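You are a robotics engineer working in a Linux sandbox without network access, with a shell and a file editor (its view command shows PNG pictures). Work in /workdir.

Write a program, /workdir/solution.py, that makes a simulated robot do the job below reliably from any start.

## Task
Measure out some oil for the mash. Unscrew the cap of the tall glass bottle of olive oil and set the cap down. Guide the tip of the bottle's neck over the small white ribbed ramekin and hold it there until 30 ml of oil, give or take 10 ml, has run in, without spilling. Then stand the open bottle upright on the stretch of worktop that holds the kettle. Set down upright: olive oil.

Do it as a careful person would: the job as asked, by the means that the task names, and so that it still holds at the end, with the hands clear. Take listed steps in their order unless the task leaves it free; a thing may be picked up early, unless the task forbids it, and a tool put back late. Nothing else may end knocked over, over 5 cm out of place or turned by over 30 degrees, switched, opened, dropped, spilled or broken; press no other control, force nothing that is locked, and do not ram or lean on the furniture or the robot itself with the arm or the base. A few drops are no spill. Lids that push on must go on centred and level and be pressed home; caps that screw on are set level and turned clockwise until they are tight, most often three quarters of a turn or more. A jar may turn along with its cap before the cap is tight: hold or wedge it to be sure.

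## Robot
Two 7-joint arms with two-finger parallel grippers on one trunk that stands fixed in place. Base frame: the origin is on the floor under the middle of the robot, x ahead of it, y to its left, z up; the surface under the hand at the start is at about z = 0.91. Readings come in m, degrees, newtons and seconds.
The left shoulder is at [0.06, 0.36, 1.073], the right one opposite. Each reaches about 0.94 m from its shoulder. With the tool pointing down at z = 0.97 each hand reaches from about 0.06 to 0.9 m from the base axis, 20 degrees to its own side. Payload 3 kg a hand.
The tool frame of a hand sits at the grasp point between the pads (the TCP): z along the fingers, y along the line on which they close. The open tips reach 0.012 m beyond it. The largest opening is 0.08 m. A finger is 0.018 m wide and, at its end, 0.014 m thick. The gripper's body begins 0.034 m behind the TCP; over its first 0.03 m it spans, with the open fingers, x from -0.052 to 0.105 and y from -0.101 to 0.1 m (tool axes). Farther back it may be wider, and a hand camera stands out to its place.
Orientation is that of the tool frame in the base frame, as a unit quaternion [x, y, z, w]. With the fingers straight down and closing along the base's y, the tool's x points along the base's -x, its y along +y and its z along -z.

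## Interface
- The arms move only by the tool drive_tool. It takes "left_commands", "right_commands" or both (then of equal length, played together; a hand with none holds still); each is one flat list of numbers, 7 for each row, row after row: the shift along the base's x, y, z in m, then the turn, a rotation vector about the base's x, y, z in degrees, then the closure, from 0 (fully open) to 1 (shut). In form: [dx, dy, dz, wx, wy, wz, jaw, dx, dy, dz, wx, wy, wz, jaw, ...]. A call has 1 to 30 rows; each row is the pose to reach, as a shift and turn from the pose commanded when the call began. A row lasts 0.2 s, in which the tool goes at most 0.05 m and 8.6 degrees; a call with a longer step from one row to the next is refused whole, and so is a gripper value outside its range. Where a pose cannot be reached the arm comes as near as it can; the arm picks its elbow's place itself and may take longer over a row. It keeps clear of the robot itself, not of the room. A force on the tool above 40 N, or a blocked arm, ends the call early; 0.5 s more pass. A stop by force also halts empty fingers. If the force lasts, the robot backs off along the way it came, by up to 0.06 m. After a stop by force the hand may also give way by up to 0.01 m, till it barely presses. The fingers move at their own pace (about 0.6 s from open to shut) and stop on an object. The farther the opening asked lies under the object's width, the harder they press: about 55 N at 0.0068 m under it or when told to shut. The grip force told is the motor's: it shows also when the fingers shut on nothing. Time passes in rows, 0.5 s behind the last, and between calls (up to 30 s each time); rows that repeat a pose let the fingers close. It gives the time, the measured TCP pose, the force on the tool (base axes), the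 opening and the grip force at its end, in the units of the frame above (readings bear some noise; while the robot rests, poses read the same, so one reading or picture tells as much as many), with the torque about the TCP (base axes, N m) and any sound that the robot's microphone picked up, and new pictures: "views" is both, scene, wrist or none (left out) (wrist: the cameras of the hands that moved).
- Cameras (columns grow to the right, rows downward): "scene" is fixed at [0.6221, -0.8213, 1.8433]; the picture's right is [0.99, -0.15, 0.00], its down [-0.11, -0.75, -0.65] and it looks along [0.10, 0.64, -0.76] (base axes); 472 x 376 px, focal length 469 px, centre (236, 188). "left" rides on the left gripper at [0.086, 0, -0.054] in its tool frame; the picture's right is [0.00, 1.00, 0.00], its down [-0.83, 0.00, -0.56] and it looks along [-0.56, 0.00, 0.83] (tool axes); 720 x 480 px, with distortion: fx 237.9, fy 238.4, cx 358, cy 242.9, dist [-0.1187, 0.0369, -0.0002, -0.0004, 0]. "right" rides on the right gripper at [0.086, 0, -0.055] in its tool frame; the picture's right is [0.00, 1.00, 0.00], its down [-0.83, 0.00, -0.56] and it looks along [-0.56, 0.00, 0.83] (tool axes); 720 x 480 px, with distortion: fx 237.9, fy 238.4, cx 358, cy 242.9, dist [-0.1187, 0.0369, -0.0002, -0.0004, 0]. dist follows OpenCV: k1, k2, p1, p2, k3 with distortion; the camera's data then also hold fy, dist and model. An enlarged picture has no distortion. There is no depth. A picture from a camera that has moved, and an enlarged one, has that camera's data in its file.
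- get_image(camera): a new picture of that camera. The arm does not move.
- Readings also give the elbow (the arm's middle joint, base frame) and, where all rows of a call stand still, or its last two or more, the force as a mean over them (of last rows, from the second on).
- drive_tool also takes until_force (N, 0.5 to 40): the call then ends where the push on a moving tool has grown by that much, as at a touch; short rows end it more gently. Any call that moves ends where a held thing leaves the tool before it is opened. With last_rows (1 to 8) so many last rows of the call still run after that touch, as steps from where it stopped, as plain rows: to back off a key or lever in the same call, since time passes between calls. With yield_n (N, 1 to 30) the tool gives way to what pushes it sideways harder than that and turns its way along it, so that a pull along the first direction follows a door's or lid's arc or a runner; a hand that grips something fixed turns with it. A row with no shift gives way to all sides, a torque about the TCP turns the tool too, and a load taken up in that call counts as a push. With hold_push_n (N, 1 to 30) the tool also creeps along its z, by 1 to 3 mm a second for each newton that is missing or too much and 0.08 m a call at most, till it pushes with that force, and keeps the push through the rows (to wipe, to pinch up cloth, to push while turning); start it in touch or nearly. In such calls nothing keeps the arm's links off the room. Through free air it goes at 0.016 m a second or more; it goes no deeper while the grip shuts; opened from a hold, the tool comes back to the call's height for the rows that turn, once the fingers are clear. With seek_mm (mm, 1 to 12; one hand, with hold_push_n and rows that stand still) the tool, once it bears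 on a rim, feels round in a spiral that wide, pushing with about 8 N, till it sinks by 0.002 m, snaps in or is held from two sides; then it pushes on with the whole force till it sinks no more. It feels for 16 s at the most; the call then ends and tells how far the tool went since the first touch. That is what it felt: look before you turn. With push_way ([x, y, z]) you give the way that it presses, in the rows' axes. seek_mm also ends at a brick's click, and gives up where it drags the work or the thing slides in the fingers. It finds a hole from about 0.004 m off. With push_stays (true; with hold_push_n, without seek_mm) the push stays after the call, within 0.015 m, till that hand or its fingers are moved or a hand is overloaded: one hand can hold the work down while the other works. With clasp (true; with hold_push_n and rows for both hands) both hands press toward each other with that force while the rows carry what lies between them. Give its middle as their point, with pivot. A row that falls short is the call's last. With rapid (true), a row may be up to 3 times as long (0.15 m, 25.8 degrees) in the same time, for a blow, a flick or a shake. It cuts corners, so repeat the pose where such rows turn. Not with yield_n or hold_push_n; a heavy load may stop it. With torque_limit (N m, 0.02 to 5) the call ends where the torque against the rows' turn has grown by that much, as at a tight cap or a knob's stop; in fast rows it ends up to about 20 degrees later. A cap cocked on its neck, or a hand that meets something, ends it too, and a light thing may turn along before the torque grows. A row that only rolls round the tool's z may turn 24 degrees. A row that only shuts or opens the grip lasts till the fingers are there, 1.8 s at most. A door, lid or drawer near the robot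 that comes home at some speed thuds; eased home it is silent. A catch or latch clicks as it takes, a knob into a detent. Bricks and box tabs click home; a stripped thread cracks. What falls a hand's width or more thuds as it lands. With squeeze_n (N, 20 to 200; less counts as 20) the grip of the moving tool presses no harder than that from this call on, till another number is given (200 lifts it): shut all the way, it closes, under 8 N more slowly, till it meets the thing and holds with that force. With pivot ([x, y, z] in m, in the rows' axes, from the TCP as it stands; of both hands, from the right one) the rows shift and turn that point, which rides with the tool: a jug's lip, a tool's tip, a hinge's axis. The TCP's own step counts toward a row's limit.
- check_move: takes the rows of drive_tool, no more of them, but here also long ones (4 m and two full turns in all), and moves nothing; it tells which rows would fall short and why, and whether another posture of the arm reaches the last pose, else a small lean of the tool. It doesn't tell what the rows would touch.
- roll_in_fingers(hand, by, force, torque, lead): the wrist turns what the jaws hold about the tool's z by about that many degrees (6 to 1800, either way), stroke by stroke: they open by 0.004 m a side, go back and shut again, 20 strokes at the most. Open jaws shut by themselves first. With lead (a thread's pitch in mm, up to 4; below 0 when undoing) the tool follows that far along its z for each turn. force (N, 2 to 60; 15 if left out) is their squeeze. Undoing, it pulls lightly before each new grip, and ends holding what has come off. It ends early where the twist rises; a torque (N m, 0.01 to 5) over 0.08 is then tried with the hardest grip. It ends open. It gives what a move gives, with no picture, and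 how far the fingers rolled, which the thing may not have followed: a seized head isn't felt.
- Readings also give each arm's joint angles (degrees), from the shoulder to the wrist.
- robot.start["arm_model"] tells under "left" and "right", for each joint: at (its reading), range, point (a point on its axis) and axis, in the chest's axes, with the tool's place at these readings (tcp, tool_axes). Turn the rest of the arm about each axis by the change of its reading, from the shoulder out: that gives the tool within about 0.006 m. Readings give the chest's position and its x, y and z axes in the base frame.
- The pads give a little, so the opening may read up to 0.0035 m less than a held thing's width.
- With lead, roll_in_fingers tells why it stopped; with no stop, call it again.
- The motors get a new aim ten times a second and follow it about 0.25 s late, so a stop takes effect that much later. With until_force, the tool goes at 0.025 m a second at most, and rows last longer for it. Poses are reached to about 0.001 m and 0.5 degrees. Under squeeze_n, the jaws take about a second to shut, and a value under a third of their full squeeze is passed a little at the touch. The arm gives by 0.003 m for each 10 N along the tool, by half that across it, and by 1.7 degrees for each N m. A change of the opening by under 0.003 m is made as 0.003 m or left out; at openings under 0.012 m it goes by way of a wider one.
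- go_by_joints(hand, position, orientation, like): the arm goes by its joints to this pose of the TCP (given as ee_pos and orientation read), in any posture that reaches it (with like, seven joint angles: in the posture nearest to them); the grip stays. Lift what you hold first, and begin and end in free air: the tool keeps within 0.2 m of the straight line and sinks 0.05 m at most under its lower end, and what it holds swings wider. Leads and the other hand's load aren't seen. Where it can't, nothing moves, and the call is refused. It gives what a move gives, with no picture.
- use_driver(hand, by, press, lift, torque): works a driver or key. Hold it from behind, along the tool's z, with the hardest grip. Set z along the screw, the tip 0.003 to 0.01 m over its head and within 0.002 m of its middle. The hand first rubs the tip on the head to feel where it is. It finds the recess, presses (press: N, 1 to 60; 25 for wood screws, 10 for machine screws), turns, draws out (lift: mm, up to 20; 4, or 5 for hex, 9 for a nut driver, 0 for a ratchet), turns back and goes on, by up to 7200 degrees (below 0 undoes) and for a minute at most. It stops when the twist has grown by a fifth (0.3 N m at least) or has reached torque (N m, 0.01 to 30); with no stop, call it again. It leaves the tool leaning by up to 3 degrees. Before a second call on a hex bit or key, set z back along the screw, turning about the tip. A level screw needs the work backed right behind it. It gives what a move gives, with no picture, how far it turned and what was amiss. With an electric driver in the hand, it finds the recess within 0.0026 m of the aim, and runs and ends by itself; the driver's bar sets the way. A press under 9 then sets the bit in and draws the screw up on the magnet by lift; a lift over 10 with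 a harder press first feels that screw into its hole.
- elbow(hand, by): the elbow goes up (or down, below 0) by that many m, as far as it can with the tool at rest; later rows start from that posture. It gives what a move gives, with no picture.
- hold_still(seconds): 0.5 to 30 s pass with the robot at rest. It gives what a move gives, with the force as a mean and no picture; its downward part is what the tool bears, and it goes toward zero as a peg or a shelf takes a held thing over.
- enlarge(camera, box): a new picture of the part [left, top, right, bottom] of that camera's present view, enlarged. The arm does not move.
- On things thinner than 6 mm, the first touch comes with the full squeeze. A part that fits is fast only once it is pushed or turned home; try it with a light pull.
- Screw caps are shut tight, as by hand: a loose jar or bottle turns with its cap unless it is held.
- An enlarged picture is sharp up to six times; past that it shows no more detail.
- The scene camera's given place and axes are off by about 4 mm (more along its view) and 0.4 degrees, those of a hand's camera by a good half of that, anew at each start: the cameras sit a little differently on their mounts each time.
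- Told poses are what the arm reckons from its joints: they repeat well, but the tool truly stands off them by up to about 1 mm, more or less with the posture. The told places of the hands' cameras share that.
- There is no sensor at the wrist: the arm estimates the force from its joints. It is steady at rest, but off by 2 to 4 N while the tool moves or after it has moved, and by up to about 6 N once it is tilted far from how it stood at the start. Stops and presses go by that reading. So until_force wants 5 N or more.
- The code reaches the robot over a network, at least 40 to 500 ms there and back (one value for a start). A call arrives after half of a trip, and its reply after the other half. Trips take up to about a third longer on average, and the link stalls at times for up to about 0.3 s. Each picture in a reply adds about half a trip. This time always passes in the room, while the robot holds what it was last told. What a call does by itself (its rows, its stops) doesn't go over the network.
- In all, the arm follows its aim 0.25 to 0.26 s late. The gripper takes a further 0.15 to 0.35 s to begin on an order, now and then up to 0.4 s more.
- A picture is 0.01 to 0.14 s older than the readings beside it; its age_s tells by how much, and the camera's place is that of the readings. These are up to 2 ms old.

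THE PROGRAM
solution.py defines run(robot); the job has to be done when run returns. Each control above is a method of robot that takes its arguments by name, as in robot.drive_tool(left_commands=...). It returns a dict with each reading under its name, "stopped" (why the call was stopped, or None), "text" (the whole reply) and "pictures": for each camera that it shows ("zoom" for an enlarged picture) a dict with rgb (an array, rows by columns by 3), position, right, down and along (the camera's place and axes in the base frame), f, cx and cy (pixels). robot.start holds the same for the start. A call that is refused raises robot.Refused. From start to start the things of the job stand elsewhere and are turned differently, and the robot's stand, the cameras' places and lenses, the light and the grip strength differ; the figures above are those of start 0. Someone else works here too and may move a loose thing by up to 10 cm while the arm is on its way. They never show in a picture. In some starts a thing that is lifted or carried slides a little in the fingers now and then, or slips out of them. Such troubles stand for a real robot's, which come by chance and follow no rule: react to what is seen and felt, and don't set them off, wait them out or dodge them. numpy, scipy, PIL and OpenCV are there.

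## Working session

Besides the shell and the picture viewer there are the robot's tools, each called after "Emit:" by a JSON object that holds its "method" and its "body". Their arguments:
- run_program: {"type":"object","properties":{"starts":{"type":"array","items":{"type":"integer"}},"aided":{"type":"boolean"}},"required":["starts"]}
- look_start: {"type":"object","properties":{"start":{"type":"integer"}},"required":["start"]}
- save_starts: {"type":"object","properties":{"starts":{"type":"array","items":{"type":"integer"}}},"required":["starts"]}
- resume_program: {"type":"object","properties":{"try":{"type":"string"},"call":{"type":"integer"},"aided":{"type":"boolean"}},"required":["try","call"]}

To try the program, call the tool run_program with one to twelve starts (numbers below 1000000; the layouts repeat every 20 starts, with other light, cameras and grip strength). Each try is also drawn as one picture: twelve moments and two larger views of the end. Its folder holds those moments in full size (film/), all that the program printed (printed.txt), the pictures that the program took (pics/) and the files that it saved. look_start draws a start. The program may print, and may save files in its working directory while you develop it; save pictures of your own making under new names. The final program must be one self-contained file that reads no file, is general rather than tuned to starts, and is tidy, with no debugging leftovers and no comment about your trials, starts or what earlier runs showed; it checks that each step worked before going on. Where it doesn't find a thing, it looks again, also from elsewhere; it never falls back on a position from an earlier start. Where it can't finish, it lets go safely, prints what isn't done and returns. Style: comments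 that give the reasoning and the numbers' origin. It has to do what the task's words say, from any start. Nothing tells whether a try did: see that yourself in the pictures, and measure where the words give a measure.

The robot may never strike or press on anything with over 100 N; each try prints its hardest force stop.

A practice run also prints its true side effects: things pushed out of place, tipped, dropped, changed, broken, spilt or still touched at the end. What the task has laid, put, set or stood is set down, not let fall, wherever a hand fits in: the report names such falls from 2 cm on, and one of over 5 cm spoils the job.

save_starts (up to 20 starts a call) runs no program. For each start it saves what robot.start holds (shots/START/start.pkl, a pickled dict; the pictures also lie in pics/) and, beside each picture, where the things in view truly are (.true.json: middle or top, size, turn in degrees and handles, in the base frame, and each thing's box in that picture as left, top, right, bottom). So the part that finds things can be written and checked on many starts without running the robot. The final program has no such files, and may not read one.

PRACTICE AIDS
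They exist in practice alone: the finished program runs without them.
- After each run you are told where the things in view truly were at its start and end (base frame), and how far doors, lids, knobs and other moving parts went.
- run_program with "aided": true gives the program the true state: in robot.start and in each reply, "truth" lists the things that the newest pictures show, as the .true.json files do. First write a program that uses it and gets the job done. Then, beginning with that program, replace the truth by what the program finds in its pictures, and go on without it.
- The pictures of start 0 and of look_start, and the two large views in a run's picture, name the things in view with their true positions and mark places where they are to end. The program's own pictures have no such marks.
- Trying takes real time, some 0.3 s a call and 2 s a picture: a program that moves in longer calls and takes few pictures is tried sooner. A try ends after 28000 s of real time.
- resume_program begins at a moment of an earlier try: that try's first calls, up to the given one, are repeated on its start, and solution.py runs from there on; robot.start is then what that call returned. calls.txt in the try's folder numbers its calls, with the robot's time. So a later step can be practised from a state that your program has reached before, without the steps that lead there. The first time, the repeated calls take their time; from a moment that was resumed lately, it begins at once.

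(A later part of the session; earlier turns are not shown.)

```bash
cd /workdir; cat dev/src/60_rig.py; sed -n 1,260p dev/src/70_job.py
```

```text
# =================================================================================================
# The robot's controls in this program's terms: poses, postures and Views
# =================================================================================================

class Rig:
    def __init__(self, robot):
        self.robot, self.state = robot, dict(robot.start)
        self.closure = dict.fromkeys(OTHER, 0.0)
        self.first_views = {camera: View(picture) for camera, picture in robot.start["pictures"].items()}
        self.first_poses = {hand: self.pose(hand) for hand in OTHER}

    def call(self, control, **arguments):
        reply = getattr(self.robot, control)(**arguments)
        self.state.update(reply)
        if "left the tool" in (reply.get("stopped") or ""):
            raise Slipped("the load slipped out of the fingers")
        return reply

    def pose(self, hand):
        return (np.array(self.state[hand + "_ee_pos"]),
                Rotation.from_quat(self.state[hand + "_orientation"]).as_matrix())

    def posture(self, hand):
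        return rad(self.state[hand + "_joint angles"])

    def gap(self, hand):
        return self.state[hand + "_finger_gap"]

    def rows(self, hand, poses):
        """Rows counted from the measured pose, so that each call makes up for the arm's sag."""
        position, axes = self.pose(hand)
        return {hand + "_commands": [float(value) for p, r in poses for value in (
            *(p - position), *np.degrees(turn_between(axes, r)), self.closure[hand])]}

    def drive(self, hand, poses, **options):
        """Through the poses, one to a row.  Gives the reason if the robot stopped on the way."""
        for first in range(0, len(poses), 30):
            stopped = self.call("drive_tool", **self.rows(hand, poses[first:first + 30]), **options)["stopped"]
            if stopped:
                return stopped
        return None

    def move(self, hand, corners, step=0.02, turn=rad(6)):
        """On straight lines through free air, at that much for each row of 0.2 s."""
        stopped = self.drive(hand, through(self.pose(hand), corners, step, turn))
        (position, axes), (goal, goal_axes) = self.pose(hand), corners[-1]
        if stopped or np.linalg.norm(position - goal) > 0.01 or np.linalg.norm(turn_between(axes, goal_axes)) > rad(4):
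            raise Changed(f"the {hand} hand fell short: {stopped or 'out of reach'}")

    def shift(self, hand, offset, step=0.02):
        position, axes = self.pose(hand)
        self.move(hand, [(position + offset, axes)], step)

    def touch_down(self, hand, height, step, force):
        """Sink until the push has grown by that force; whether that came above the given height."""
        pose = self.pose(hand)
        return bool(self.drive(hand, straight(pose, (at_height(pose[0], height), pose[1]), step), until_force=force))

    def jaws(self, hand, opening, **options):
        """Drive the fingers to that opening; the rows after the first let them settle."""
        self.closure[hand] = float(np.clip(1 - opening / 0.08, 0, 1))
        self.drive(hand, [self.pose(hand)] * 4, **options)

    def hop(self, hand, arm, q):
        """By the joints to a posture nearby, in two halves if the robot will not do it in one."""
        position, axes = arm.pose(q)
        try:
            stopped = self.call("go_by_joints", hand=hand, position=position.tolist(), like=np.degrees(q).tolist(),
                                orientation=Rotation.from_matrix(axes).as_quat().tolist())["stopped"]
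        except self.robot.Refused as refusal:
            if np.abs(q - self.posture(hand)).max() < rad(10):
                raise Changed(f"the {hand} arm's way was refused: {refusal}") from refusal
            self.hop(hand, arm, (q + self.posture(hand)) / 2)
            return self.hop(hand, arm, q)
        if stopped or np.abs(q - self.posture(hand)).max() > rad(15):
            raise Changed(f"the {hand} arm left its way: {stopped or 'another posture'}")

    def camera_place(self, camera):
        if camera == "scene":
            return self.first_views[camera].origin
        position, axes = self.pose(camera)
        return position + axes @ CAMERA_PLACE

    def pixels(self, camera, points):
        """Where the points would show in a picture taken now."""
        if camera != "scene":
            (position, axes), (first_position, first_axes) = self.pose(camera), self.first_poses[camera]
            points = (points - position) @ axes @ first_axes.T + first_position
        return self.first_views[camera].project(points)

    def frames(self, camera, points):
        if camera != "scene":
            return in_frame(points, *self.pose(camera), slack=0.15)
        pixels = self.pixels(camera, points)
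        return ((pixels > 0) & (pixels < self.first_views[camera].size)).all()

    def box(self, camera, points):
        size, pixels = self.first_views[camera].size, self.pixels(camera, points)
        low = np.clip(pixels.min(0), 0, size - 41)
        return np.concatenate([low, np.clip(pixels.max(0), low + 40, size - 1)]).astype(int).tolist()

    def look(self, camera, box=None):
        if box is None:
            return View(self.call("get_image", camera=camera)["pictures"][camera])
        return View(self.call("enlarge", camera=camera, box=box)["pictures"]["zoom"])

    def zoom(self, camera, points):
        return self.look(camera, self.box(camera, points))


# =================================================================================================
# The job
# =================================================================================================

def region(low, high, height):
    """Points that span a rectangle of the worktop and the air above it up to that height."""
    return np.array([at_height([x, y], z) for x in np.linspace(low[0], high[0], 3)
                     for y in np.linspace(low[1], high[1], 3) for z in (0, height)])


def first_found(search, tries=3):
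    """The planner draws at random, so a search that comes back empty gets some more tries."""
    for _ in range(tries):
        found = search()
        if found is not None:
            return found
    return None


class Job:
    def __init__(self, robot):
        self.rig, self.planner = Rig(robot), Planner(robot.start)
        self.world = self.home = None
        self.holder = self.hold = None      # the hand that has the bottle, and its Hold
        self.capped, self.cap_hand = True, None
        self.oil, self.poured, self.stood = 0.0, False, False

    def do(self):
        self.survey()
        for _ in range(12):
            try:
                self.carry_on()
                return
            except Changed as change:
                print(f"Planning anew: {change}.")
                self.take_stock()
        raise Failed("the scene kept changing")

    def carry_on(self):
        """Do the steps that are still open."""
        if self.holder:
            self.right_bottle()
        if self.hold is NECK:
            self.stand_bottle()
        if not self.holder and not self.stood:
            self.take_bottle()
        if self.capped:
            self.unscrew()
        if self.cap_hand:
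            self.set_cap_down()
        if not self.poured:
            self.pour()
        if self.holder:
            self.stand_bottle()
        for hand in OTHER:
            self.park(hand)

    def take_stock(self):
        """After a surprise: see what the hands still hold and where the loose things are."""
        if self.holder and self.rig.gap(self.holder) < self.hold.width / 2:
            hand, self.holder = self.holder, None
            position, axes = self.rig.pose(hand)
            self.world, self.hold = replace(self.world, bottle=self.hold.foot(position, axes)[:2]), None
            # The bottle stands beside the shut fingers, which would knock it over if they opened here.
            self.rig.shift(hand, -BACK_OFF * axes[:, 2], 0.01)
            self.rig.jaws(hand, 0.08)
        if self.cap_hand and self.rig.gap(self.cap_hand) < CAP_RADIUS:
            print("The cap slipped out of the fingers.")
            self.rig.jaws(self.cap_hand, 0.08)
            self.cap_hand = None
        if not self.holder:
            self.locate_bottle(self.world.bottle - DRIFT, self.world.bottle + DRIFT)
            self.stood = self.poured and self.world.inside_stretch(self.world.bottle) > 0.04
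        self.locate_ramekin(self.world.ramekin - DRIFT, self.world.ramekin + DRIFT)

    # ---- Moving ----

    def postures(self):
        return {hand: self.rig.posture(hand) for hand in OTHER}

    def load(self, hand):
        return self.hold.balls if hand == self.holder else HELD_CAP if hand == self.cap_hand else None

    def hull(self, hand):
        return self.planner.hull(hand, self.rig.posture(hand), self.load(hand))

    def travel(self, hand, goal, check=None):
        """Take a hand to a posture through free air; whether there was a way."""
        q = self.rig.posture(hand)
        way = self.planner.route(hand, q, goal, self.world, self.load(hand), self.hull(OTHER[hand]))
        for start, end in zip([q] + (way or []), way or []):
            # In hops of 45 degrees at most the arm has no other way to choose than the planned one.
            for hop in np.linspace(start, end, 2 + int(np.abs(end - start).max() / rad(45)))[1:]:
                self.rig.hop(hand, self.planner.arms[hand], hop)
                if check:
                    check()
        return way is not None

    def park(self, hand):
        if np.abs(self.rig.posture(hand) - self.home[hand]).max() > rad(5):
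            self.travel(hand, self.home[hand])

    # ---- Finding things ----

    def survey(self):
        # Side by side and half a metre up, under the wall cupboard, each camera has the whole worktop.
        axes, rows = tool_axes(0.0, rad(78), np.pi), {}
        for hand, y in (("left", 0.12), ("right", -0.28)):
            position, start_axes = self.rig.pose(hand)
            goal, turn = np.array([0.45, y, 1.45]) - axes @ CAMERA_PLACE, turn_between(start_axes, axes)
            rows.update(self.rig.rows(hand, [(position + (goal - position) * k,
                                              Rotation.from_rotvec(turn * k).as_matrix() @ start_axes)
                                             for k in np.linspace(0.1, 1, 10)]))
        self.rig.call("drive_tool", **rows)
        self.home = self.postures()
        ahead = np.concatenate([region([0.44, -0.52], [1.1, 0.26], 0), [[0.9, -0.1, 1.2]]])
        views = [self.rig.zoom(hand, ahead) for hand in ("right", "left")]
        for view in views + [self.rig.first_views["scene"]]:
            corner, score = find_corner(view)
            if score > 0.18:
                break
        else:
            raise Failed("the worktop's edges were not found")
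        low, high = corner + 0.02, corner + STRETCH
        kettle, score = find_kettle(views, low + [0.2, 0], high - 0.07)
        if score < 0.4:
            raise Failed("the kettle was not found")
        self.world = World(corner, kettle, unsure=((low + high) / 2, 0.3))
        high = high - [0.2, 0]      # behind that stand only the kettle and the washing-up things
        self.locate_bottle(low - 0.02, high)
        self.locate_ramekin(low, high)
        tumbler, score = find_tumbler(views, low, high)
        self.world = replace(self.world, tumbler=tumbler if score > 0.2 else None)

    def sees(self, camera, points):
        screen = [np.concatenate(parts) for parts in zip(*(self.hull(hand) for hand in OTHER if hand != camera))]
        return (camera != self.holder and self.rig.frames(camera, points)
                and in_sight(points, self.rig.camera_place(camera)[None], self.world, screen)[0])

    def cameras_on(self, points):
        """Cameras to look for a thing with: first as they stand, then from new places."""
        yield from (camera for camera in ("right", "left", "scene")
                    if camera != self.holder and self.rig.frames(camera, points.mean(0)[None]))
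        for hand in ("right", "left") * 3:
            if hand != self.holder:
                other = self.hull(OTHER[hand])
                middle = points.mean(0) + circle(0.06, 0, 4)
                q = self.planner.viewpoint(hand, middle, self.world, other, other, self.rig.posture(hand),
                                           (0.35, 0.6), rad([25, 60]), self.planner.random.normal(0, 0.6) + rad([-30, 30]))
                if q is not None and self.travel(hand, q):
                    yield hand

    def locate_bottle(self, low, high):
        self.world = replace(self.world, bottle=None, unsure=((low + high) / 2, (high - low).max() / 2))
        for camera in self.cameras_on(region(low, high, CAP_TOP)):
            view = self.rig.zoom(camera, region(low - 0.03, high + 0.03, CAP_TOP))
            xy, score = find_cap(view, low, high, CAP_TOP) if self.capped else (None, 0)
            if score > 0.3:
                self.world = replace(self.world, unsure=(xy, 0.06))
            else:
                xy = find_bottle(view, low, high, 0.004)[0]
            view = self.rig.zoom(camera, region(xy - 0.05, xy + 0.05, CAP_TOP))
            xy, yaw, score = find_bottle(view, xy - 0.015, xy + 0.015, 0.003)
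            print(f"DEV bottle {camera} {xy} {np.degrees(yaw):.0f} {score:.2f}")
            if score > 0.33:
                self.world = replace(self.world, bottle=xy, yaw=yaw, unsure=None)
                return
        raise Failed("the bottle was not found standing on the worktop")

    def locate_ramekin(self, low, high):
        self.world = replace(self.world, ramekin=None)
        if (high - low).max() < 3 * DRIFT:
            self.world = replace(self.world, unsure=None)
        for camera in self.cameras_on(region(low, high, RAMEKIN_HEIGHT)):
            xy = find_ramekin([self.rig.zoom(camera, region(low - 0.05, high + 0.05, RAMEKIN_HEIGHT))], low, high)[0]
            view = self.rig.zoom(camera, region(xy - 0.06, xy + 0.06, RAMEKIN_HEIGHT))
            xy, score = find_ramekin([view], xy - 0.01, xy + 0.01)
            rim, share = fit_rim(view, xy)
            print(f"DEV ramekin {camera} {xy} {score:.2f} {rim} {share:.2f}")
            if score > 0.4:
                self.world = replace(self.world, ramekin=xy)
                return
        raise Failed("the ramekin was not found")

    def confirm_bottle(self, moving):
        """Someone may move the bottle while an arm is on its way: see that its cap is still there."""
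        xy = self.world.bottle
        top = at_height(xy, CAP_TOP) + circle(CAP_RADIUS, 0, 4)
        for camera in ("scene", OTHER[moving]):
            if self.capped and self.sees(camera, top):
                view = self.rig.zoom(camera, region(xy - 0.05, xy + 0.05, 0.06) + UP * (CAP_TOP - 0.04))
                seen, score = find_cap(view, xy - 0.028, xy + 0.028, CAP_TOP)
                print(f"DEV confirm {camera} {seen - xy} {score:.2f}")
                # A camera's mounting error is up to 20 mm here, so compare it with its own first look.
                if score < 0.3 or np.linalg.norm(seen - self.first_looks.setdefault(camera, seen)) > 0.006:
                    raise Changed("the bottle is no longer where it stood")
                return

    # ---- Handling the bottle ----

    def take_bottle(self):
        """Grip the bottle's body, after moving it by the neck if the job cannot be done where it is."""
        move = first_found(lambda: self.planner.grip_for_job(self.world, self.home, self.capped))
        if move is None:
            move = first_found(lambda: self.planner.move_by_neck(self.world, self.home, self.capped))
            if move is None:
                raise Failed("there is no room to take hold of the bottle")
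            self.grip(move, NECK)
            self.carry(NECK.pose(move.place, move.azimuth), move.detour)
            self.put_down()
            self.park(move.hand)
            raise Changed("the bottle now stands where there is room to work")
        self.grip(move, BODY)

    def grip(self, move, hold):
        hand, arm = move.hand, self.planner.arms[move.hand]
        pose = arm.pose(move.grip)
        self.park(OTHER[hand])
        self.rig.jaws(hand, 0.08, squeeze_n=200)
        self.first_looks = {}
        self.confirm_bottle(hand)
        ready = arm.follow(move.grip, straight(pose, backed_off(pose)))[0][-1]
        if not self.travel(hand, ready, lambda: self.confirm_bottle(hand)):
            raise Changed("there is no way to the bottle")
        # The jaws have 9 mm to spare on each side, so the hand's own camera has the last word on that.
        ahead = pose[1][:2, 2]
        xy, score = centre_bottle(self.rig.look(hand), self.world.bottle, self.world.yaw, ahead)
        print(f"DEV centre {xy} {xy - self.world.bottle} {score:.2f}")
        if score < 0.1:
            raise Changed("the bottle is not in front of the hand")
        pose = hold.pose(xy, np.arctan2(ahead[1], ahead[0]))
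        self.rig.move(hand, [backed_off(pose), backed_off(pose, BACK_OFF / 2)], 0.012)
        self.confirm_bottle(hand)
        self.rig.look(hand)  # DEV
        self.rig.move(hand, [pose], 0.008)
        self.rig.jaws(hand, 0.0)
        # The pads give up to 3.5 mm; a grip askew on the corners would read wider.
        if not -0.005 < self.rig.gap(hand) - hold.width < 0.004:
            self.rig.jaws(hand, 0.08)
            self.rig.move(hand, [backed_off(pose)], 0.01)
            raise Changed("the fingers did not close on the glass as they should")
        self.holder, self.hold, self.stood = hand, hold, False
        self.world = replace(self.world, bottle=None, yaw=self.world.yaw)
        self.gripped_at = np.arctan2(ahead[1], ahead[0])
        self.rig.look(hand)  # DEV

    def azimuth(self):
        ahead = self.rig.pose(self.holder)[1][:, 2]
        return np.arctan2(ahead[1], ahead[0])

    def carry(self, goal, detour, check=None):
        """Lift the bottle and take it to above the goal, looking at each corner of the way."""
        lift, bend = detour
        for corner in carry_corners(self.rig.pose(self.holder), goal, self.hold.height + lift, bend):
            self.rig.move(self.holder, [corner], 0.012, rad(4))
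            self.rig.look(self.holder)  # DEV
            if check:
                check()
```

```bash
cd /workdir; sed -n 260,500p dev/src/70_job.py
```

```text
                check()

    def put_down(self):
        """Lower the bottle until it stands, let go and draw back."""
        hand, hold = self.holder, self.hold
        # 8 N is well above the force reading's wander; at 1.5 mm a row the late stop adds little.
        if not self.rig.touch_down(hand, hold.height - 0.012, 0.0015, 8):
            raise Failed("the bottle found no ground")
        position, axes = self.rig.pose(hand)
        self.world = replace(self.world, bottle=hold.foot(position, axes)[:2],
                             yaw=self.world.yaw + self.azimuth() - self.gripped_at)
        self.holder = self.hold = None
        self.rig.jaws(hand, hold.width + 0.006)     # a bottle that leans a little settles between the pads
        self.rig.jaws(hand, 0.08)
        self.rig.shift(hand, -BACK_OFF * axes[:, 2], 0.01)
        xy, score = centre_bottle(self.rig.look(hand), self.world.bottle, self.world.yaw, axes[:2, 2])
        print(f"DEV stood {xy} {xy - self.world.bottle} {score:.2f}")
        if score < 0.1:
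            raise Changed("the bottle does not stand where it was let go")
        self.stood = self.poured

    def stand_bottle(self):
        """Stand the bottle at the nearest roomy place on the kettle's worktop."""
        hand, here = self.holder, self.hold.foot(*self.rig.pose(self.holder))[:2]
        if OTHER[hand] != self.cap_hand:
            self.park(OTHER[hand])
        xy = self.planner.free_places(self.world, 2000, 0.06)
        xy = xy[np.argsort(np.linalg.norm(xy - here, axis=1))[(np.linspace(0, 0.99, 300) ** 3 * len(xy)).astype(int)]]
        azimuth = self.azimuth() + self.planner.random.normal(0, 3 * np.linalg.norm(xy - here, axis=1))
        q = np.tile(self.rig.posture(hand), (len(xy), 1))
        worth, detour = self.planner.set_downs(hand, q, self.hold, xy, azimuth, self.world)
        best = worth.argmax()
        if not np.isfinite(worth[best]):
            raise Failed("there is no room to stand the bottle")
        self.carry(self.hold.pose(xy[best], azimuth[best]), DETOURS[detour[best]])
        self.put_down()

    # ---- The cap ----

    def unscrew(self):
        hand, arm = OTHER[self.holder], self.planner.arms[OTHER[self.holder]]
        xy = self.hold.foot(*self.rig.pose(self.holder))[:2]
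        q = first_found(lambda: self.planner.unscrewing(
            hand, xy, self.world, self.planner.hull(self.holder, self.rig.posture(self.holder)), self.rig.posture(hand)))
        if q is None:
            self.stand_bottle()
            raise Changed("the other hand has no room at the cap")
        low = arm.pose(q)
        q = arm.follow(q, straight(low, backed_off(low, 0.045)))[0][-1]
        # Undoing turns the hand anticlockwise from above.  It first stands at the end of a stroke.
        quarter = np.eye(7)[6] * np.pi / 2 * np.sign(arm.chain(q)[3][6, 2])
        if not self.travel(hand, q + quarter):
            raise Changed("there is no way to the cap")
        # Two looks half a turn apart: the camera's mounting error cancels in their mean.
        seen = [self.look_at_cap(hand, xy, CAP_TOP)]
        position, axes = self.rig.pose(hand)
        self.rig.move(hand, [(position, Rotation.from_rotvec(-UP * turn).as_matrix() @ axes)
                             for turn in (np.pi / 2, np.pi)], turn=rad(8))
        seen.append(self.look_at_cap(hand, xy, CAP_TOP))
        print(f"DEV cap {seen[0]} {seen[1]} {xy}")
        if seen[0] is None or seen[1] is None:
            self.stand_bottle()
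            raise Changed("the cap is not where the held bottle should have it")
        xy, axes = np.mean(seen, 0), self.rig.pose(hand)[1]
        self.rig.jaws(hand, 0.048)
        self.rig.move(hand, [(at_height(xy, CAP_GRIP_HEIGHT + height), axes) for height in (0.03, 0)], 0.008)
        # 20 N turns the cap; under a harder grip its knurls stay hooked on a pad.  The pitch is 3 mm.
        for _ in range(3):
            stopped = self.rig.call("roll_in_fingers", hand=hand, by=-540, force=20, lead=-3)["stopped"] or ""
            if "come off" in stopped:
                break
        else:
            self.rig.shift(hand, UP * 0.045)
            raise Failed("the cap would not come off")
        self.capped, self.cap_hand, self.rig.closure[hand] = False, hand, 1.0
        self.rig.jaws(hand, 0.0, squeeze_n=20)
        self.rig.shift(hand, UP * 0.05, 0.008)

    def look_at_cap(self, hand, xy, top):
        """Where this hand's camera sees the cap near that place, or None."""
        view = self.rig.zoom(hand, at_height(xy, top - 0.01) + np.concatenate([circle(0.04, z, 6) for z in (-0.015, 0.015)]))
        seen, score = find_cap(view, xy - 0.02, xy + 0.02, top)
        print(f"DEV look_at_cap {seen} {score:.2f} {refine_cap(view, seen, top)}")
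        return refine_cap(view, seen, top)[0] if score > 0.2 else None

    def set_cap_down(self):
        hand, holder = self.cap_hand, OTHER[self.cap_hand]
        sweep = other = self.hull(holder)
        pour = self.holder and self.planner.pours(holder, self.rig.posture(holder)[None], self.world)[0]
        if pour:
            sweep = self.planner.hull(holder, pour.trail, BODY.balls)
        q = first_found(lambda: self.planner.cap_place(hand, self.world, other, sweep, self.rig.posture(hand)), 6)
        if q is None:
            q = first_found(lambda: self.planner.cap_place(hand, self.world, other, other, self.rig.posture(hand)))
        if q is None or not self.travel(hand, q):
            raise Changed("there is no way to a place for the cap")
        xy, axes = self.planner.arms[hand].pose(q)[0][:2], self.planner.arms[hand].pose(q)[1]
        self.rig.move(hand, [(at_height(xy, 0.026), axes)], 0.012)
        if not self.rig.touch_down(hand, 0.004, 0.001, 5):
            raise Failed("the cap found no ground")
        self.cap_hand, self.world = None, replace(self.world, cap=xy)
        for _ in range(3):
            self.rig.jaws(hand, 0.05)
            low = self.rig.pose(hand)
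            self.rig.shift(hand, UP * 0.008, 0.002)
            self.rig.jaws(hand, 0.08)
            if self.look_at_cap(hand, xy, 0.02) is not None:
                break
            # It clings to a pad: bring it back down and rub it off on the worktop.
            self.rig.jaws(hand, 0.05)
            self.rig.move(hand, [low], 0.002)
        self.rig.shift(hand, UP * 0.05, 0.01)

    # ---- Pouring ----

    def pour(self):
        hand, eye = self.holder, OTHER[self.holder]
        plan = self.planner.pours(hand, self.rig.posture(hand)[None], self.world)[0]
        post = plan and first_found(lambda: self.planner.watching(hand, plan, self.world, self.rig.posture(eye)), 6)
        if post is None or not self.travel(eye, post):
            self.stand_bottle()
            raise Changed("the oil cannot be poured and watched from this grip")
        gauge = Gauge(self.rig, eye, self.world.ramekin, pour_pose(self.world.ramekin, plan.azimuth, plan.side * rad(85)))
        self.world, mouth = replace(self.world, ramekin=gauge.rim[:2]), MOUTH

        def tilted(degrees):
            return pour_pose(gauge.rim[:2], plan.azimuth, plan.side * rad(degrees), mouth)

        self.carry(tilted(1e-6), plan.detour, gauge.look)
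        self.rig.move(hand, [tilted(degrees) for degrees in range(10, 71, 10)], 0.012, rad(4))
        # No oil runs before 80 degrees.  Here the mouth is seen and guided over the ramekin's middle.
        for degrees in (75, 80):
            self.rig.move(hand, [tilted(degrees)], 0.008, rad(3))
            mouth, score = find_mouth(gauge.look(), gauge.before, self.rig.pose(hand), mouth)
            print(f"DEV mouth {mouth} {score:.2f}")
            if score < 0.25:
                self.right_bottle()
                self.stand_bottle()
                raise Changed("the bottle's mouth is not to be seen over the ramekin")
        tilt = 82.0
        for _ in range(4):
            self.rig.move(hand, [tilted(tilt)], 0.008, rad(3))
            try:
                tilt = self.meter(gauge, tilt, lambda degrees: tilted(degrees)) - 2
            finally:
                self.rig.drive(hand, through(self.rig.pose(hand), [tilted(min(tilt, 92) - 14)], 0.02, rad(7)))
            self.rig.call("hold_still", seconds=2.0)    # for the last drops and for the oil to settle
            self.oil = read_oil(gauge.look(), gauge.rim)[0]
            print(f"DEV oil {self.oil:.1f}")
            if self.oil > DOSE - 6:
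                break
        self.poured = True
        self.right_bottle()

    def meter(self, gauge, tilt, tilted):
        """Tilt on in small steps until oil runs, and hold until it is time to stop; gives the last tilt."""
        hand, past = self.holder, []
        dry, stepped = self.oil < 1, self.rig.state["time"]
        while tilt < 112:
            now = self.rig.state["time"]
            oil, wet = read_oil(gauge.look(), gauge.rim)
            rate = lead = 0.0
            if past:
                then, before = next((entry for entry in past[::-1] if now - entry[0] > 1.2), past[0])
                rate = max(oil - before, 0) / (now - then)
                # A round takes 0.5 s and 2.5 trips over the link, stopping 0.6 s and 1.5 trips.  With
                # half a round on top, stopping now and after the next look miss by the same.
                period = now - past[-1][0]
                lead = 0.6 + 0.6 * (period - 0.5) + period / 2
            past.append((now, oil))
            R = self.rig.pose(hand)[1]  # DEV
            print(f"DEV t {now:.1f} tilt {tilt:.1f} {np.degrees(np.arctan2(-R[2, 1], R[2, 0])):.2f} oil {oil:.1f} wet {wet} rate {rate:.1f} lead {lead:.1f}")
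            if oil + rate * lead >= DOSE:
                break
            if dry and wet:
                dry, stepped = False, now
            if dry or (rate < 0.6 and now - stepped > 3):
                step = 1.0 if dry else 0.4
                (p0, r0), (p1, r1) = tilted(tilt), tilted(tilt + step)
                self.rig.call("drive_tool", **{hand + "_commands": [
                    *(p1 - p0).tolist(), *np.degrees(turn_between(r0, r1)).tolist(), 1.0] * 3})
                tilt, stepped = tilt + step, self.rig.state["time"]
            else:
                self.rig.call("hold_still", seconds=0.5)
        return tilt

    def right_bottle(self):
        """Roll a tilted bottle upright, at first with its mouth staying where it is."""
        hand = self.holder
        position, axes = self.rig.pose(hand)
        roll = np.arctan2(-axes[2, 1], axes[2, 0])
        if abs(roll) < rad(5):
            return
        aimed = tool_axes(self.azimuth(), 0, np.sign(roll) * max(abs(roll), rad(60)))
        spot = (position + aimed @ (MOUTH + [STREAM_THROW, 0, 0]))[:2]
        for lift in (0, 0.03, 0.07):    # higher, if something has been moved to where the foot comes down
            way = [pour_pose(spot, self.azimuth(), roll * share) for share in np.linspace(1, 1e-6, 12)]
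            way = [(p + UP * lift, r) for p, r in way]
            if self.planner.play(hand, self.rig.posture(hand), through((position, axes), way),
                                 self.world, self.hold.balls)[1] > 0:
                break
        self.rig.move(hand, way, 0.012, rad(4))


class Gauge:
    """A resting hand's camera on the ramekin and on the air above it where the mouth will be."""

    def __init__(self, rig, eye, xy, pouring):
        self.rig, self.eye = rig, eye
        mouth = pouring[0] + pouring[1] @ MOUTH
        self.box = rig.box(eye, np.concatenate([region(xy - 0.055, xy + 0.055, RAMEKIN_HEIGHT),
                                                mouth + circle(0.055, 0.02, 8)]))
        self.before = rig.look(eye, self.box)
        self.rim, share = fit_rim(self.before, find_ramekin([self.before], xy - 0.012, xy + 0.012)[0])
        print(f"DEV gauge {self.rim} {share:.2f} {self.rim[:2] - xy}")
        if share < 0.6:
            raise Changed("the ramekin is no longer where it stood")

    def look(self):
        view = self.rig.look(self.eye, self.box)
        rim, share = fit_rim(view, self.rim)
        if share < 0.4 or np.linalg.norm(rim - self.rim) > 0.002:
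            raise Changed(f"the ramekin has been moved {share} {rim - self.rim}")
        return view


def run(robot):
    job = Job(robot)
    try:
        job.do()
        print(f"Done: {job.oil:.0f} ml of oil are in the ramekin, and the open bottle stands on the worktop.")
    except (Failed, Changed) as reason:
        print(f"Giving up: {reason}.")
```

```bash
cd /workdir; ls runs/012_start0 runs/012_start0/film; cut -c1-230 runs/012_start0/printed.txt | grep -v "^#.*enlar" | head -170
```

```text
runs/012_start0:
calls.txt
film
film.png
log.pkl
pics
printed.txt
solution.py

runs/012_start0/film:
00_0s.png
01_24s.png
02_36s.png
03_55s.png
04_66s.png
05_86s.png
06_132s.png
07_157s.png
08_176s.png
09_207s.png
10_234s.png
11_272s.png
#1 2.7 survey drive l [0.5452, 0.1202, 1.4155] F[0.1, -0.1, -0.4] gap 0.0800 q[24, 1, 4, 68, -6, 100, 27]
      TRUE olive oil bottle (0.734, -0.205, 1.054, -48.0, 0)
      TRUE ramekin (0.737, 0.039, 0.933, 50.0, 0)
      TRUE lid (0.734, -0.205, 1.191, -48.0, 0)
DEV bottle right [ 0.732  -0.2025] 223 0.83
DEV ramekin right [0.733  0.0401] 0.81 [0.7321 0.0349 0.9613] 0.89
#8 11.3 take_bottle/grip/jaws drive r [0.545, -0.2796, 1.4152] F[1.7, 0.3, -2.5] gap 0.0800 q[6, -10, 3, 81, -1, 97, 10] cpu 5.1
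DEV confirm scene [0.    0.005] 0.89
#10 13.6 grip/travel/hop go_by r [0.5751, -0.21, 1.1677] F[-0.8, -3.7, 0.4] gap 0.0800 q[10, 10, 23, 97, -42, 104, -5] dq 2.2
      TRUE tumbler (0.657, -0.35, 0.956, 180.0, 0)
DEV confirm scene [0.    0.005] 0.90
#12 15.7 grip/travel/hop go_by r [0.5429, -0.079, 1.021] F[0.5, -2.4, 0.3] gap 0.0800 q[12, 29, 45, 112, -82, 109, -18] dq 2.8
DEV confirm scene [0.    0.005] 0.87
#14 17.8 grip/travel/hop go_by r [0.6874, -0.1449, 1.1631] F[0.6, -0.8, -2.3] gap 0.0800 q[-8, 30, 55, 103, -108, 107, -60] dq 3.0
DEV confirm scene [0.    0.005] 0.87
#16  take_bottle/grip get_i right
DEV centre [ 0.7384 -0.1976] [0.0064 0.0049] 0.45
#17 19.8 take_bottle/grip drive r [0.7155, -0.1666, 1.1632] F[0.0, 0.4, -1.5] gap 0.0800 q[-8, 31, 52, 101, -110, 104, -61]
DEV confirm scene [0.    0.005] 0.88
#19  take_bottle/grip get_i right
#20 22.1 take_bottle/grip drive r [0.7365, -0.1957, 1.1633] F[-1.1, -0.8, -1.0] gap 0.0800 q[-11, 31, 51, 100, -111, 100, -62]
#21 24.1 take_bottle/grip/jaws drive r [0.7361, -0.1957, 1.1632] F[-1.8, -1.3, -0.5] gap 0.0269 q[-11, 31, 51, 100, -111, 100, -62]
      TRUE olive oil bottle (0.737, -0.203, 1.055, -47.0, 2)
      TRUE lid (0.74, -0.2, 1.192, -47.0, 2)
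#22  take_bottle/grip get_i right
#23 25.7 take_bottle/carry drive r [0.7366, -0.1964, 1.197] F[1.4, -1.9, -5.3] gap 0.0267 q[-12, 29, 53, 98, -110, 99, -65]
      TRUE olive oil bottle (0.74, -0.202, 1.088, -47.0, 0)
      TRUE lid (0.74, -0.201, 1.226, -47.0, 0)
#24  take_bottle/carry get_i right
      TRUE olive oil bottle (0.739, -0.201, 1.088, -47.0, 0)
      TRUE lid (0.74, -0.2, 1.226, -47.0, 0)
#25 27.9 take_bottle/carry drive r [0.6908, -0.1536, 1.1991] F[1.0, -2.0, -5.4] gap 0.0267 q[-7, 28, 54, 100, -106, 107, -64]
      TRUE olive oil bottle (0.694, -0.159, 1.09, -49.0, 1)
      TRUE lid (0.694, -0.158, 1.228, -49.0, 1)
#26  take_bottle/carry get_i right
      TRUE olive oil bottle (0.693, -0.16, 1.09, -49.0, 1)
      TRUE lid (0.694, -0.158, 1.227, -49.0, 1)
#27 30.0 take_bottle/carry drive r [0.6449, -0.1131, 1.1972] F[1.6, -2.5, -4.5] gap 0.0267 q[-2, 28, 56, 100, -103, 116, -63]
      TRUE olive oil bottle (0.647, -0.119, 1.088, -52.0, 1)
      TRUE lid (0.648, -0.117, 1.226, -52.0, 1)
#28  take_bottle/carry get_i right
      TRUE olive oil bottle (0.647, -0.119, 1.089, -52.0, 1)
#29 36.3 take_bottle/put_down/touch_down drive r [0.6441, -0.1135, 1.1631] F[0.3, -2.6, -3.4] gap 0.0267 q[-1, 30, 54, 102, -103, 116, -59] STOP stopped in row 27 (right hand): the force on the tool changed by as much as was asked
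      TRUE olive oil bottle (0.647, -0.119, 1.054, -51.0, 1)
      TRUE lid (0.648, -0.118, 1.192, -51.0, 1)
#30 38.2 take_bottle/put_down/jaws drive r [0.6441, -0.1135, 1.163] F[0.1, -1.8, -0.7] gap 0.0328 q[-1, 30, 54, 102, -103, 116, -59]
      TRUE olive oil bottle (0.646, -0.121, 1.054, -51.0, 0)
      TRUE lid (0.646, -0.121, 1.191, -51.0, 0)
#31 40.3 take_bottle/put_down/jaws drive r [0.6443, -0.1131, 1.1632] F[0.2, -1.1, -2.1] gap 0.0798 q[-1, 30, 54, 101, -103, 116, -59]
#32 42.7 take_bottle/put_down drive r [0.6062, -0.0539, 1.1631] F[1.6, -3.0, -0.7] gap 0.0798 q[8, 34, 53, 97, -101, 123, -59]
#33  take_bottle/put_down get_i right
DEV stood [ 0.6318 -0.1249] [-0.0134 -0.0087] 0.36
#34 44.9 park/travel/hop go_by r [0.4773, -0.0376, 1.16] F[-0.5, -1.1, -0.2] gap 0.0798 q[5, 15, 61, 109, -72, 113, -40] dq 2.4
#35 46.5 park/travel/hop go_by r [0.5344, -0.231, 1.2369] F[0.3, -1.2, -0.7] gap 0.0798 q[2, 4, 36, 102, -55, 115, -24] dq 0.7
#36 48.1 park/travel/hop go_by r [0.4936, -0.4191, 1.337] F[-0.7, -0.3, 0.2] gap 0.0798 q[1, -9, 9, 94, -38, 115, -8] dq 1.3
#37 49.8 park/travel/hop go_by r [0.5446, -0.2798, 1.4149] F[-1.4, -1.1, -0.5] gap 0.0798 q[3, -10, 6, 81, -1, 97, 9] dq 3.9
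Planning anew: the bottle now stands where there is room to work.
DEV bottle right [ 0.6447 -0.121 ] 220 0.83
DEV ramekin right [0.7325 0.0405] 0.70 [0.7316 0.0346 0.9611] 0.85
#42 55.0 take_bottle/grip/jaws drive l [0.5453, 0.1203, 1.4154] F[0.8, -0.2, 0.0] gap 0.0800 q[24, 1, 4, 68, -6, 100, 27] cpu 2.4
DEV confirm scene [-0.001  0.009] 0.83
#44 57.9 grip/travel/hop go_by l [0.448, -0.0387, 1.1137] F[1.2, -0.3, -0.7] gap 0.0800 q[45, 24, 3, 78, -5, 112, 11] dq 1.5
DEV confirm scene [-0.001  0.009] 0.83
#46 60.5 grip/travel/hop go_by l [0.2441, -0.0393, 0.8931] F[2.1, 1.2, -0.2] gap 0.0800 q[67, 47, 1, 87, -5, 124, -5] dq 1.6
DEV confirm scene [-0.001  0.009] 0.86
#48 62.6 grip/travel/hop go_by l [0.4401, -0.2048, 1.0484] F[2.3, 1.4, -0.8] gap 0.0800 q[80, 40, -16, 72, -40, 92, -19] dq 1.3
DEV confirm scene [-0.001  0.009] 0.83
#50 64.3 grip/travel/hop go_by l [0.524, -0.1818, 1.0278] F[2.0, 0.5, 0.9] gap 0.0800 q[82, 50, -27, 69, -48, 89, -42] dq 1.3
DEV confirm scene [-0.001  0.009] 0.83
#52 66.0 grip/travel/hop go_by l [0.5855, -0.1708, 1.0305] F[1.9, 0.1, -0.1] gap 0.0800 q[84, 62, -40, 65, -54, 85, -65] dq 0.8
DEV confirm scene [-0.001  0.009] 0.84
#54  take_bottle/grip get_i left
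DEV centre [ 0.6454 -0.1218] [ 0.0006 -0.0008] 0.44
#55 68.1 take_bottle/grip drive l [0.6121, -0.1495, 1.0298] F[2.1, 0.6, -0.5] gap 0.0800 q[83, 61, -41, 68, -55, 82, -64]
DEV confirm scene [-0.001  0.009] 0.86
#57  take_bottle/grip get_i left
#58 71.1 take_bottle/grip drive l [0.639, -0.1276, 1.0298] F[2.2, 0.5, 0.1] gap 0.0800 q[81, 60, -42, 69, -56, 78, -64]
#59 73.2 take_bottle/grip/jaws drive l [0.6387, -0.1268, 1.0293] F[2.7, 0.5, -0.1] gap 0.0613 q[81, 60, -42, 70, -56, 78, -64]
#60  take_bottle/grip get_i left
#61 75.2 unscrew/travel/hop go_by r [0.5792, -0.2412, 1.3768] F[-0.3, -0.8, -0.5] gap 0.0798 q[6, -4, 7, 79, -2, 96, -27] dq 2.9
      TRUE lid (0.646, -0.121, 1.192, -51.0, 0)
#62 76.9 unscrew/travel/hop go_by r [0.6067, -0.2015, 1.3336] F[-1.4, -0.8, -0.1] gap 0.0798 q[8, 3, 9, 78, -3, 94, -63] dq 4.5
      TRUE lid (0.646, -0.121, 1.191, -51.0, 0)
#63 78.7 unscrew/travel/hop go_by r [0.6291, -0.1614, 1.2886] F[-0.9, -0.3, -0.9] gap 0.0798 q[9, 9, 12, 75, -4, 93, -99] dq 4.9
      TRUE lid (0.646, -0.121, 1.192, -51.0, 0)
#64 80.4 unscrew/travel/hop go_by r [0.6454, -0.122, 1.2405] F[0.1, -2.2, -0.2] gap 0.0798 q[9, 16, 16, 74, -4, 92, -135] dq 4.2
      TRUE lid (0.646, -0.121, 1.191, -51.0, 0)
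DEV look_at_cap [ 0.6398 -0.1227] 0.35 (array([ 0.649 , -0.1261]), np.float32(0.759758))
#66 86.2 unscrew drive r [0.6447, -0.122, 1.2409] F[0.1, 0.3, 0.2] gap 0.0798 q[21, 15, 1, 74, 0, 91, 42]
DEV look_at_cap [ 0.6448 -0.1187] 0.75 (array([ 0.6445, -0.117 ]), np.float32(0.7767194))
DEV cap [ 0.649  -0.1261] [ 0.6445 -0.117 ] [ 0.6448 -0.1217]
#68 88.3 unscrew/jaws drive r [0.6447, -0.1219, 1.241] F[0.1, 0.3, 0.2] gap 0.0479 q[21, 15, 1, 74, 0, 91, 42]
#69 90.2 unscrew drive r [0.6464, -0.1217, 1.1965] F[-0.4, -0.8, 0.8] gap 0.0479 q[21, 14, 1, 82, 0, 84, 42]
#70 124.6 unscrew roll_ r [0.6464, -0.1205, 1.2052] F[-0.2, -0.1, -3.0] gap 0.0317 q[3, 15, 23, 80, -6, 86, -185] STOP it has come off its thread and is still held TEXT fingers rolled: -411.0 | strokes: 4
      TRUE lid (0.646, -0.121, 1.199, -21.0, 0)
#71 126.1 unscrew/jaws drive r [0.6464, -0.1205, 1.2051] F[-0.3, -0.1, -2.8] gap 0.0317 q[3, 15, 23, 80, -6, 86, -185]
#72 128.2 unscrew drive r [0.6465, -0.1207, 1.2549] F[-1.9, -1.4, -3.1] gap 0.0317 q[4, 18, 23, 70, -7, 94, -184]
      TRUE lid (0.646, -0.121, 1.249, -21.0, 0)
#73 130.9 set_cap_down/travel/hop go_by r [0.5979, -0.0452, 1.346] F[1.8, -1.2, -3.0] gap 0.0317 q[12, 7, 25, 74, -15, 85, -159] dq 7.3 cpu 1.2
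      TRUE lid (0.599, -0.046, 1.341, -38.0, 19)
#74 132.4 set_cap_down/travel/hop go_by r [0.5147, 0.0363, 1.433] F[1.0, 0.0, -2.7] gap 0.0315 q[18, -2, 30, 79, -26, 75, -131] dq 12.0
      TRUE lid (0.517, 0.036, 1.426, -58.0, 39)
#75 133.7 set_cap_down/travel/hop go_by r [0.6652, -0.1536, 1.2835] F[-1.1, 0.5, -0.5] gap 0.0315 q[5, 7, 17, 83, -9, 76, -123] dq 1.0
      TRUE lid (0.665, -0.152, 1.276, -86.0, 16)
#76 136.0 set_cap_down/travel/hop go_by r [0.7076, -0.366, 1.1376] F[-0.5, 0.5, 0.1] gap 0.0315 q[2, 16, -5, 88, 7, 76, -113] dq 1.2
      TRUE lid (0.707, -0.363, 1.131, -123.0, 6)
#77 138.3 set_cap_down/travel/hop go_by r [0.7509, -0.3776, 1.1544] F[-0.6, 1.6, 0.0] gap 0.0315 q[0, 18, -4, 85, 10, 68, -83] dq 0.6
      TRUE lid (0.753, -0.374, 1.148, -155.0, 13)
#78 139.9 set_cap_down/travel/hop go_by r [0.7896, -0.391, 1.1761] F[0.3, 0.4, -1.8] gap 0.0315 q[-5, 20, 0, 82, 12, 60, -53] dq 0.4
      TRUE lid (0.794, -0.388, 1.17, 171.0, 22)
#79 141.3 set_cap_down/travel/hop go_by r [0.7885, -0.365, 0.9805] F[-0.8, -1.3, 0.2] gap 0.0315 q[-2, 37, 2, 78, -1, 65, -48] dq 0.2
      TRUE olive oil bottle (0.646, -0.12, 1.054, -51.0, 0)
      TRUE lid (0.79, -0.363, 0.973, 177.0, 0)
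#80 142.8 set_cap_down drive r [0.7882, -0.3645, 0.9356] F[-1.4, -1.4, 0.7] gap 0.0315 q[-1, 40, 1, 80, -1, 60, -48]
      TRUE olive oil bottle (0.645, -0.121, 1.054, -51.0, 0)
      TRUE lid (0.79, -0.363, 0.928, 177.0, 0)
#81 145.8 set_cap_down/touch_down drive r [0.788, -0.3643, 0.9274] F[-1.1, 0.1, 1.7] gap 0.0315 q[-1, 40, 1, 80, -1, 59, -48] STOP stopped in row 12 (right hand): the force on the tool changed by as much as was asked; the commande
      TRUE olive oil bottle (0.646, -0.121, 1.054, -51.0, 0)
      TRUE lid (0.79, -0.363, 0.92, 177.0, 0)
#82 147.7 set_cap_down/jaws drive r [0.788, -0.3643, 0.9275] F[-1.1, 0.2, 1.3] gap 0.0496 q[-1, 40, 1, 80, -1, 59, -48]
      TRUE lid (0.789, -0.363, 0.92, 177.0, 0)
#83 149.4 set_cap_down drive r [0.7877, -0.3641, 0.9349] F[0.6, -0.8, -2.1] gap 0.0496 q[-1, 40, 1, 80, -1, 60, -48]
#84 151.2 set_cap_down/jaws drive r [0.7877, -0.3641, 0.9349] F[0.6, -0.7, -2.0] gap 0.0796 q[-1, 40, 1, 80, -1, 60, -48]
DEV look_at_cap [ 0.7902 -0.3625] 0.62 (array([ 0.7887, -0.3631]), np.float32(0.6112604))
#86 153.4 set_cap_down drive r [0.7877, -0.3639, 0.9852] F[-1.5, -0.7, -0.5] gap 0.0796 q[-1, 37, 2, 77, -1, 66, -48]
#87 157.1 pour/travel/hop go_by r [0.7389, -0.407, 1.085] F[1.1, -0.2, 0.4] gap 0.0796 q[2, 25, -5, 81, -6, 76, -43] dq 0.8 cpu 1.7
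      TRUE olive oil bottle (0.645, -0.121, 1.054, -51.0, 0)
#88 158.5 pour/travel/hop go_by r [0.7144, -0.3547, 1.2342] F[-0.7, -3.2, -1.2] gap 0.0796 q[14, 10, -6, 87, -29, 75, -26] dq 4.7
#89 159.9 pour/travel/hop go_by r [0.657, -0.2986, 1.397] F[-1.2, -1.1, -0.5] gap 0.0796 q[21, -4, -1, 92, -54, 74, -7] dq 4.3
#90 162.6 pour/travel/hop go_by r [0.5853, 0.0778, 1.2247] F[-1.2, 1.1, -1.4] gap 0.0796 q[23, 17, 21, 79, -10, 74, -5] dq 0.3
DEV gauge [0.733  0.0404 0.9581] 0.81 [ 0.0005 -0.0001]
#92 164.2 pour/carry drive l [0.6384, -0.1268, 1.0644] F[2.6, 0.8, -4.6] gap 0.0613 q[81, 57, -42, 70, -57, 79, -66]
      TRUE olive oil bottle (0.645, -0.121, 1.089, -51.0, 0)
#93  pour/carry get_i left
      TRUE olive oil bottle (0.646, -0.121, 1.089, -51.0, 0)
#95 167.3 pour/carry drive l [0.6648, -0.1167, 1.0678] F[1.2, -0.5, 4.4] gap 0.0615 q[86, 45, -49, 92, -82, 48, -49]
      TRUE olive oil bottle (0.67, -0.116, 1.055, -74.0, 2)
#96  pour/carry get_i left
#98 170.0 pour/carry drive l [0.6935, -0.1084, 1.0685] F[-1.4, -4.5, 13.1] gap 0.0615 q[84, 45, -56, 93, -127, 26, -10]
      TRUE olive oil bottle (0.697, -0.109, 1.056, -101.0, 8)
#99  pour/carry get_i left
#101 176.2 pour drive l [0.6916, -0.1181, 1.0342] F[1.7, 0.6, 0.8] gap 0.0615 q[72, 40, -38, 94, -130, 36, 51]
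      TRUE olive oil bottle (0.69, -0.136, 1.028, -100.0, 69)
#102 177.5 pour drive l [0.6904, -0.1238, 1.0365] F[1.7, 0.7, 0.5] gap 0.0615 q[72, 40, -36, 94, -129, 37, 55]
      TRUE olive oil bottle (0.689, -0.142, 1.032, -99.0, 75)
DEV mouth [0.1255 0.     0.018 ] 0.78
#104 179.5 pour drive l [0.6877, -0.0851, 1.0313] F[2.4, -0.8, 0.0] gap 0.0615 q[72, 36, -38, 101, -136, 38, 67]
      TRUE olive oil bottle (0.686, -0.103, 1.028, -97.0, 80)
      TRUE olive oil bottle (0.686, -0.103, 1.028, -98.0, 80)
DEV mouth [0.103 0.    0.015] 0.56
#106 181.0 pour drive l [0.6958, -0.0639, 1.033] F[1.0, -0.9, 0.3] gap 0.0615 q[71, 35, -38, 102, -139, 39, 71]
      TRUE olive oil bottle (0.694, -0.082, 1.03, -98.0, 82)
      TRUE olive oil bottle (0.694, -0.083, 1.03, -98.0, 82)
DEV t 181.0 tilt 82.0 -82.25 oil 0.0 wet False rate 0.0 lead 0.0
#108 182.6 pour/meter drive l [0.6958, -0.0641, 1.0324] F[1.2, -1.5, 0.0] gap 0.0615 q[70, 35, -38, 102, -139, 39, 71]
      TRUE olive oil bottle (0.694, -0.083, 1.03, -96.0, 83)
DEV t 182.6 tilt 83.0 -83.20 oil 0.0 wet False rate 0.0 lead 2.1
#110 184.2 pour/meter drive l [0.6959, -0.0642, 1.0325] F[1.2, -2.0, 0.1] gap 0.0615 q[70, 34, -37, 102, -139, 39, 72]
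      TRUE olive oil bottle (0.694, -0.083, 1.031, -96.0, 84)
DEV t 184.2 tilt 84.0 -84.17 oil 0.0 wet False rate 0.0 lead 2.1
#112 185.7 pour/meter drive l [0.6959, -0.0642, 1.0326] F[1.5, -1.6, 0.8] gap 0.0615 q[70, 34, -37, 102, -139, 39, 73]
      TRUE olive oil bottle (0.694, -0.083, 1.031, -96.0, 85)
DEV t 185.7 tilt 85.0 -85.20 oil 0.0 wet False rate 0.0 lead 1.9
#114 187.3 pour/meter drive l [0.6959, -0.0643, 1.0324] F[1.4, -1.1, 0.8] gap 0.0615 q[70, 34, -37, 102, -139, 39, 74]
      TRUE olive oil bottle (0.694, -0.083, 1.031, -91.0, 86)
DEV t 187.3 tilt 86.0 -86.20 oil 0.0 wet False rate 0.0 lead 2.1
#116 188.9 pour/meter drive l [0.6959, -0.0644, 1.0326] F[1.6, -1.0, 0.9] gap 0.0615 q[70, 34, -36, 102, -139, 39, 75]
      TRUE olive oil bottle (0.694, -0.083, 1.032, -89.0, 87)
DEV t 188.9 tilt 87.0 -87.34 oil 0.0 wet False rate 0.0 lead 2.1
#118 190.5 pour/meter drive l [0.6959, -0.0646, 1.0326] F[2.4, -0.9, 0.8] gap 0.0615 q[69, 34, -36, 102, -139, 40, 76]
```

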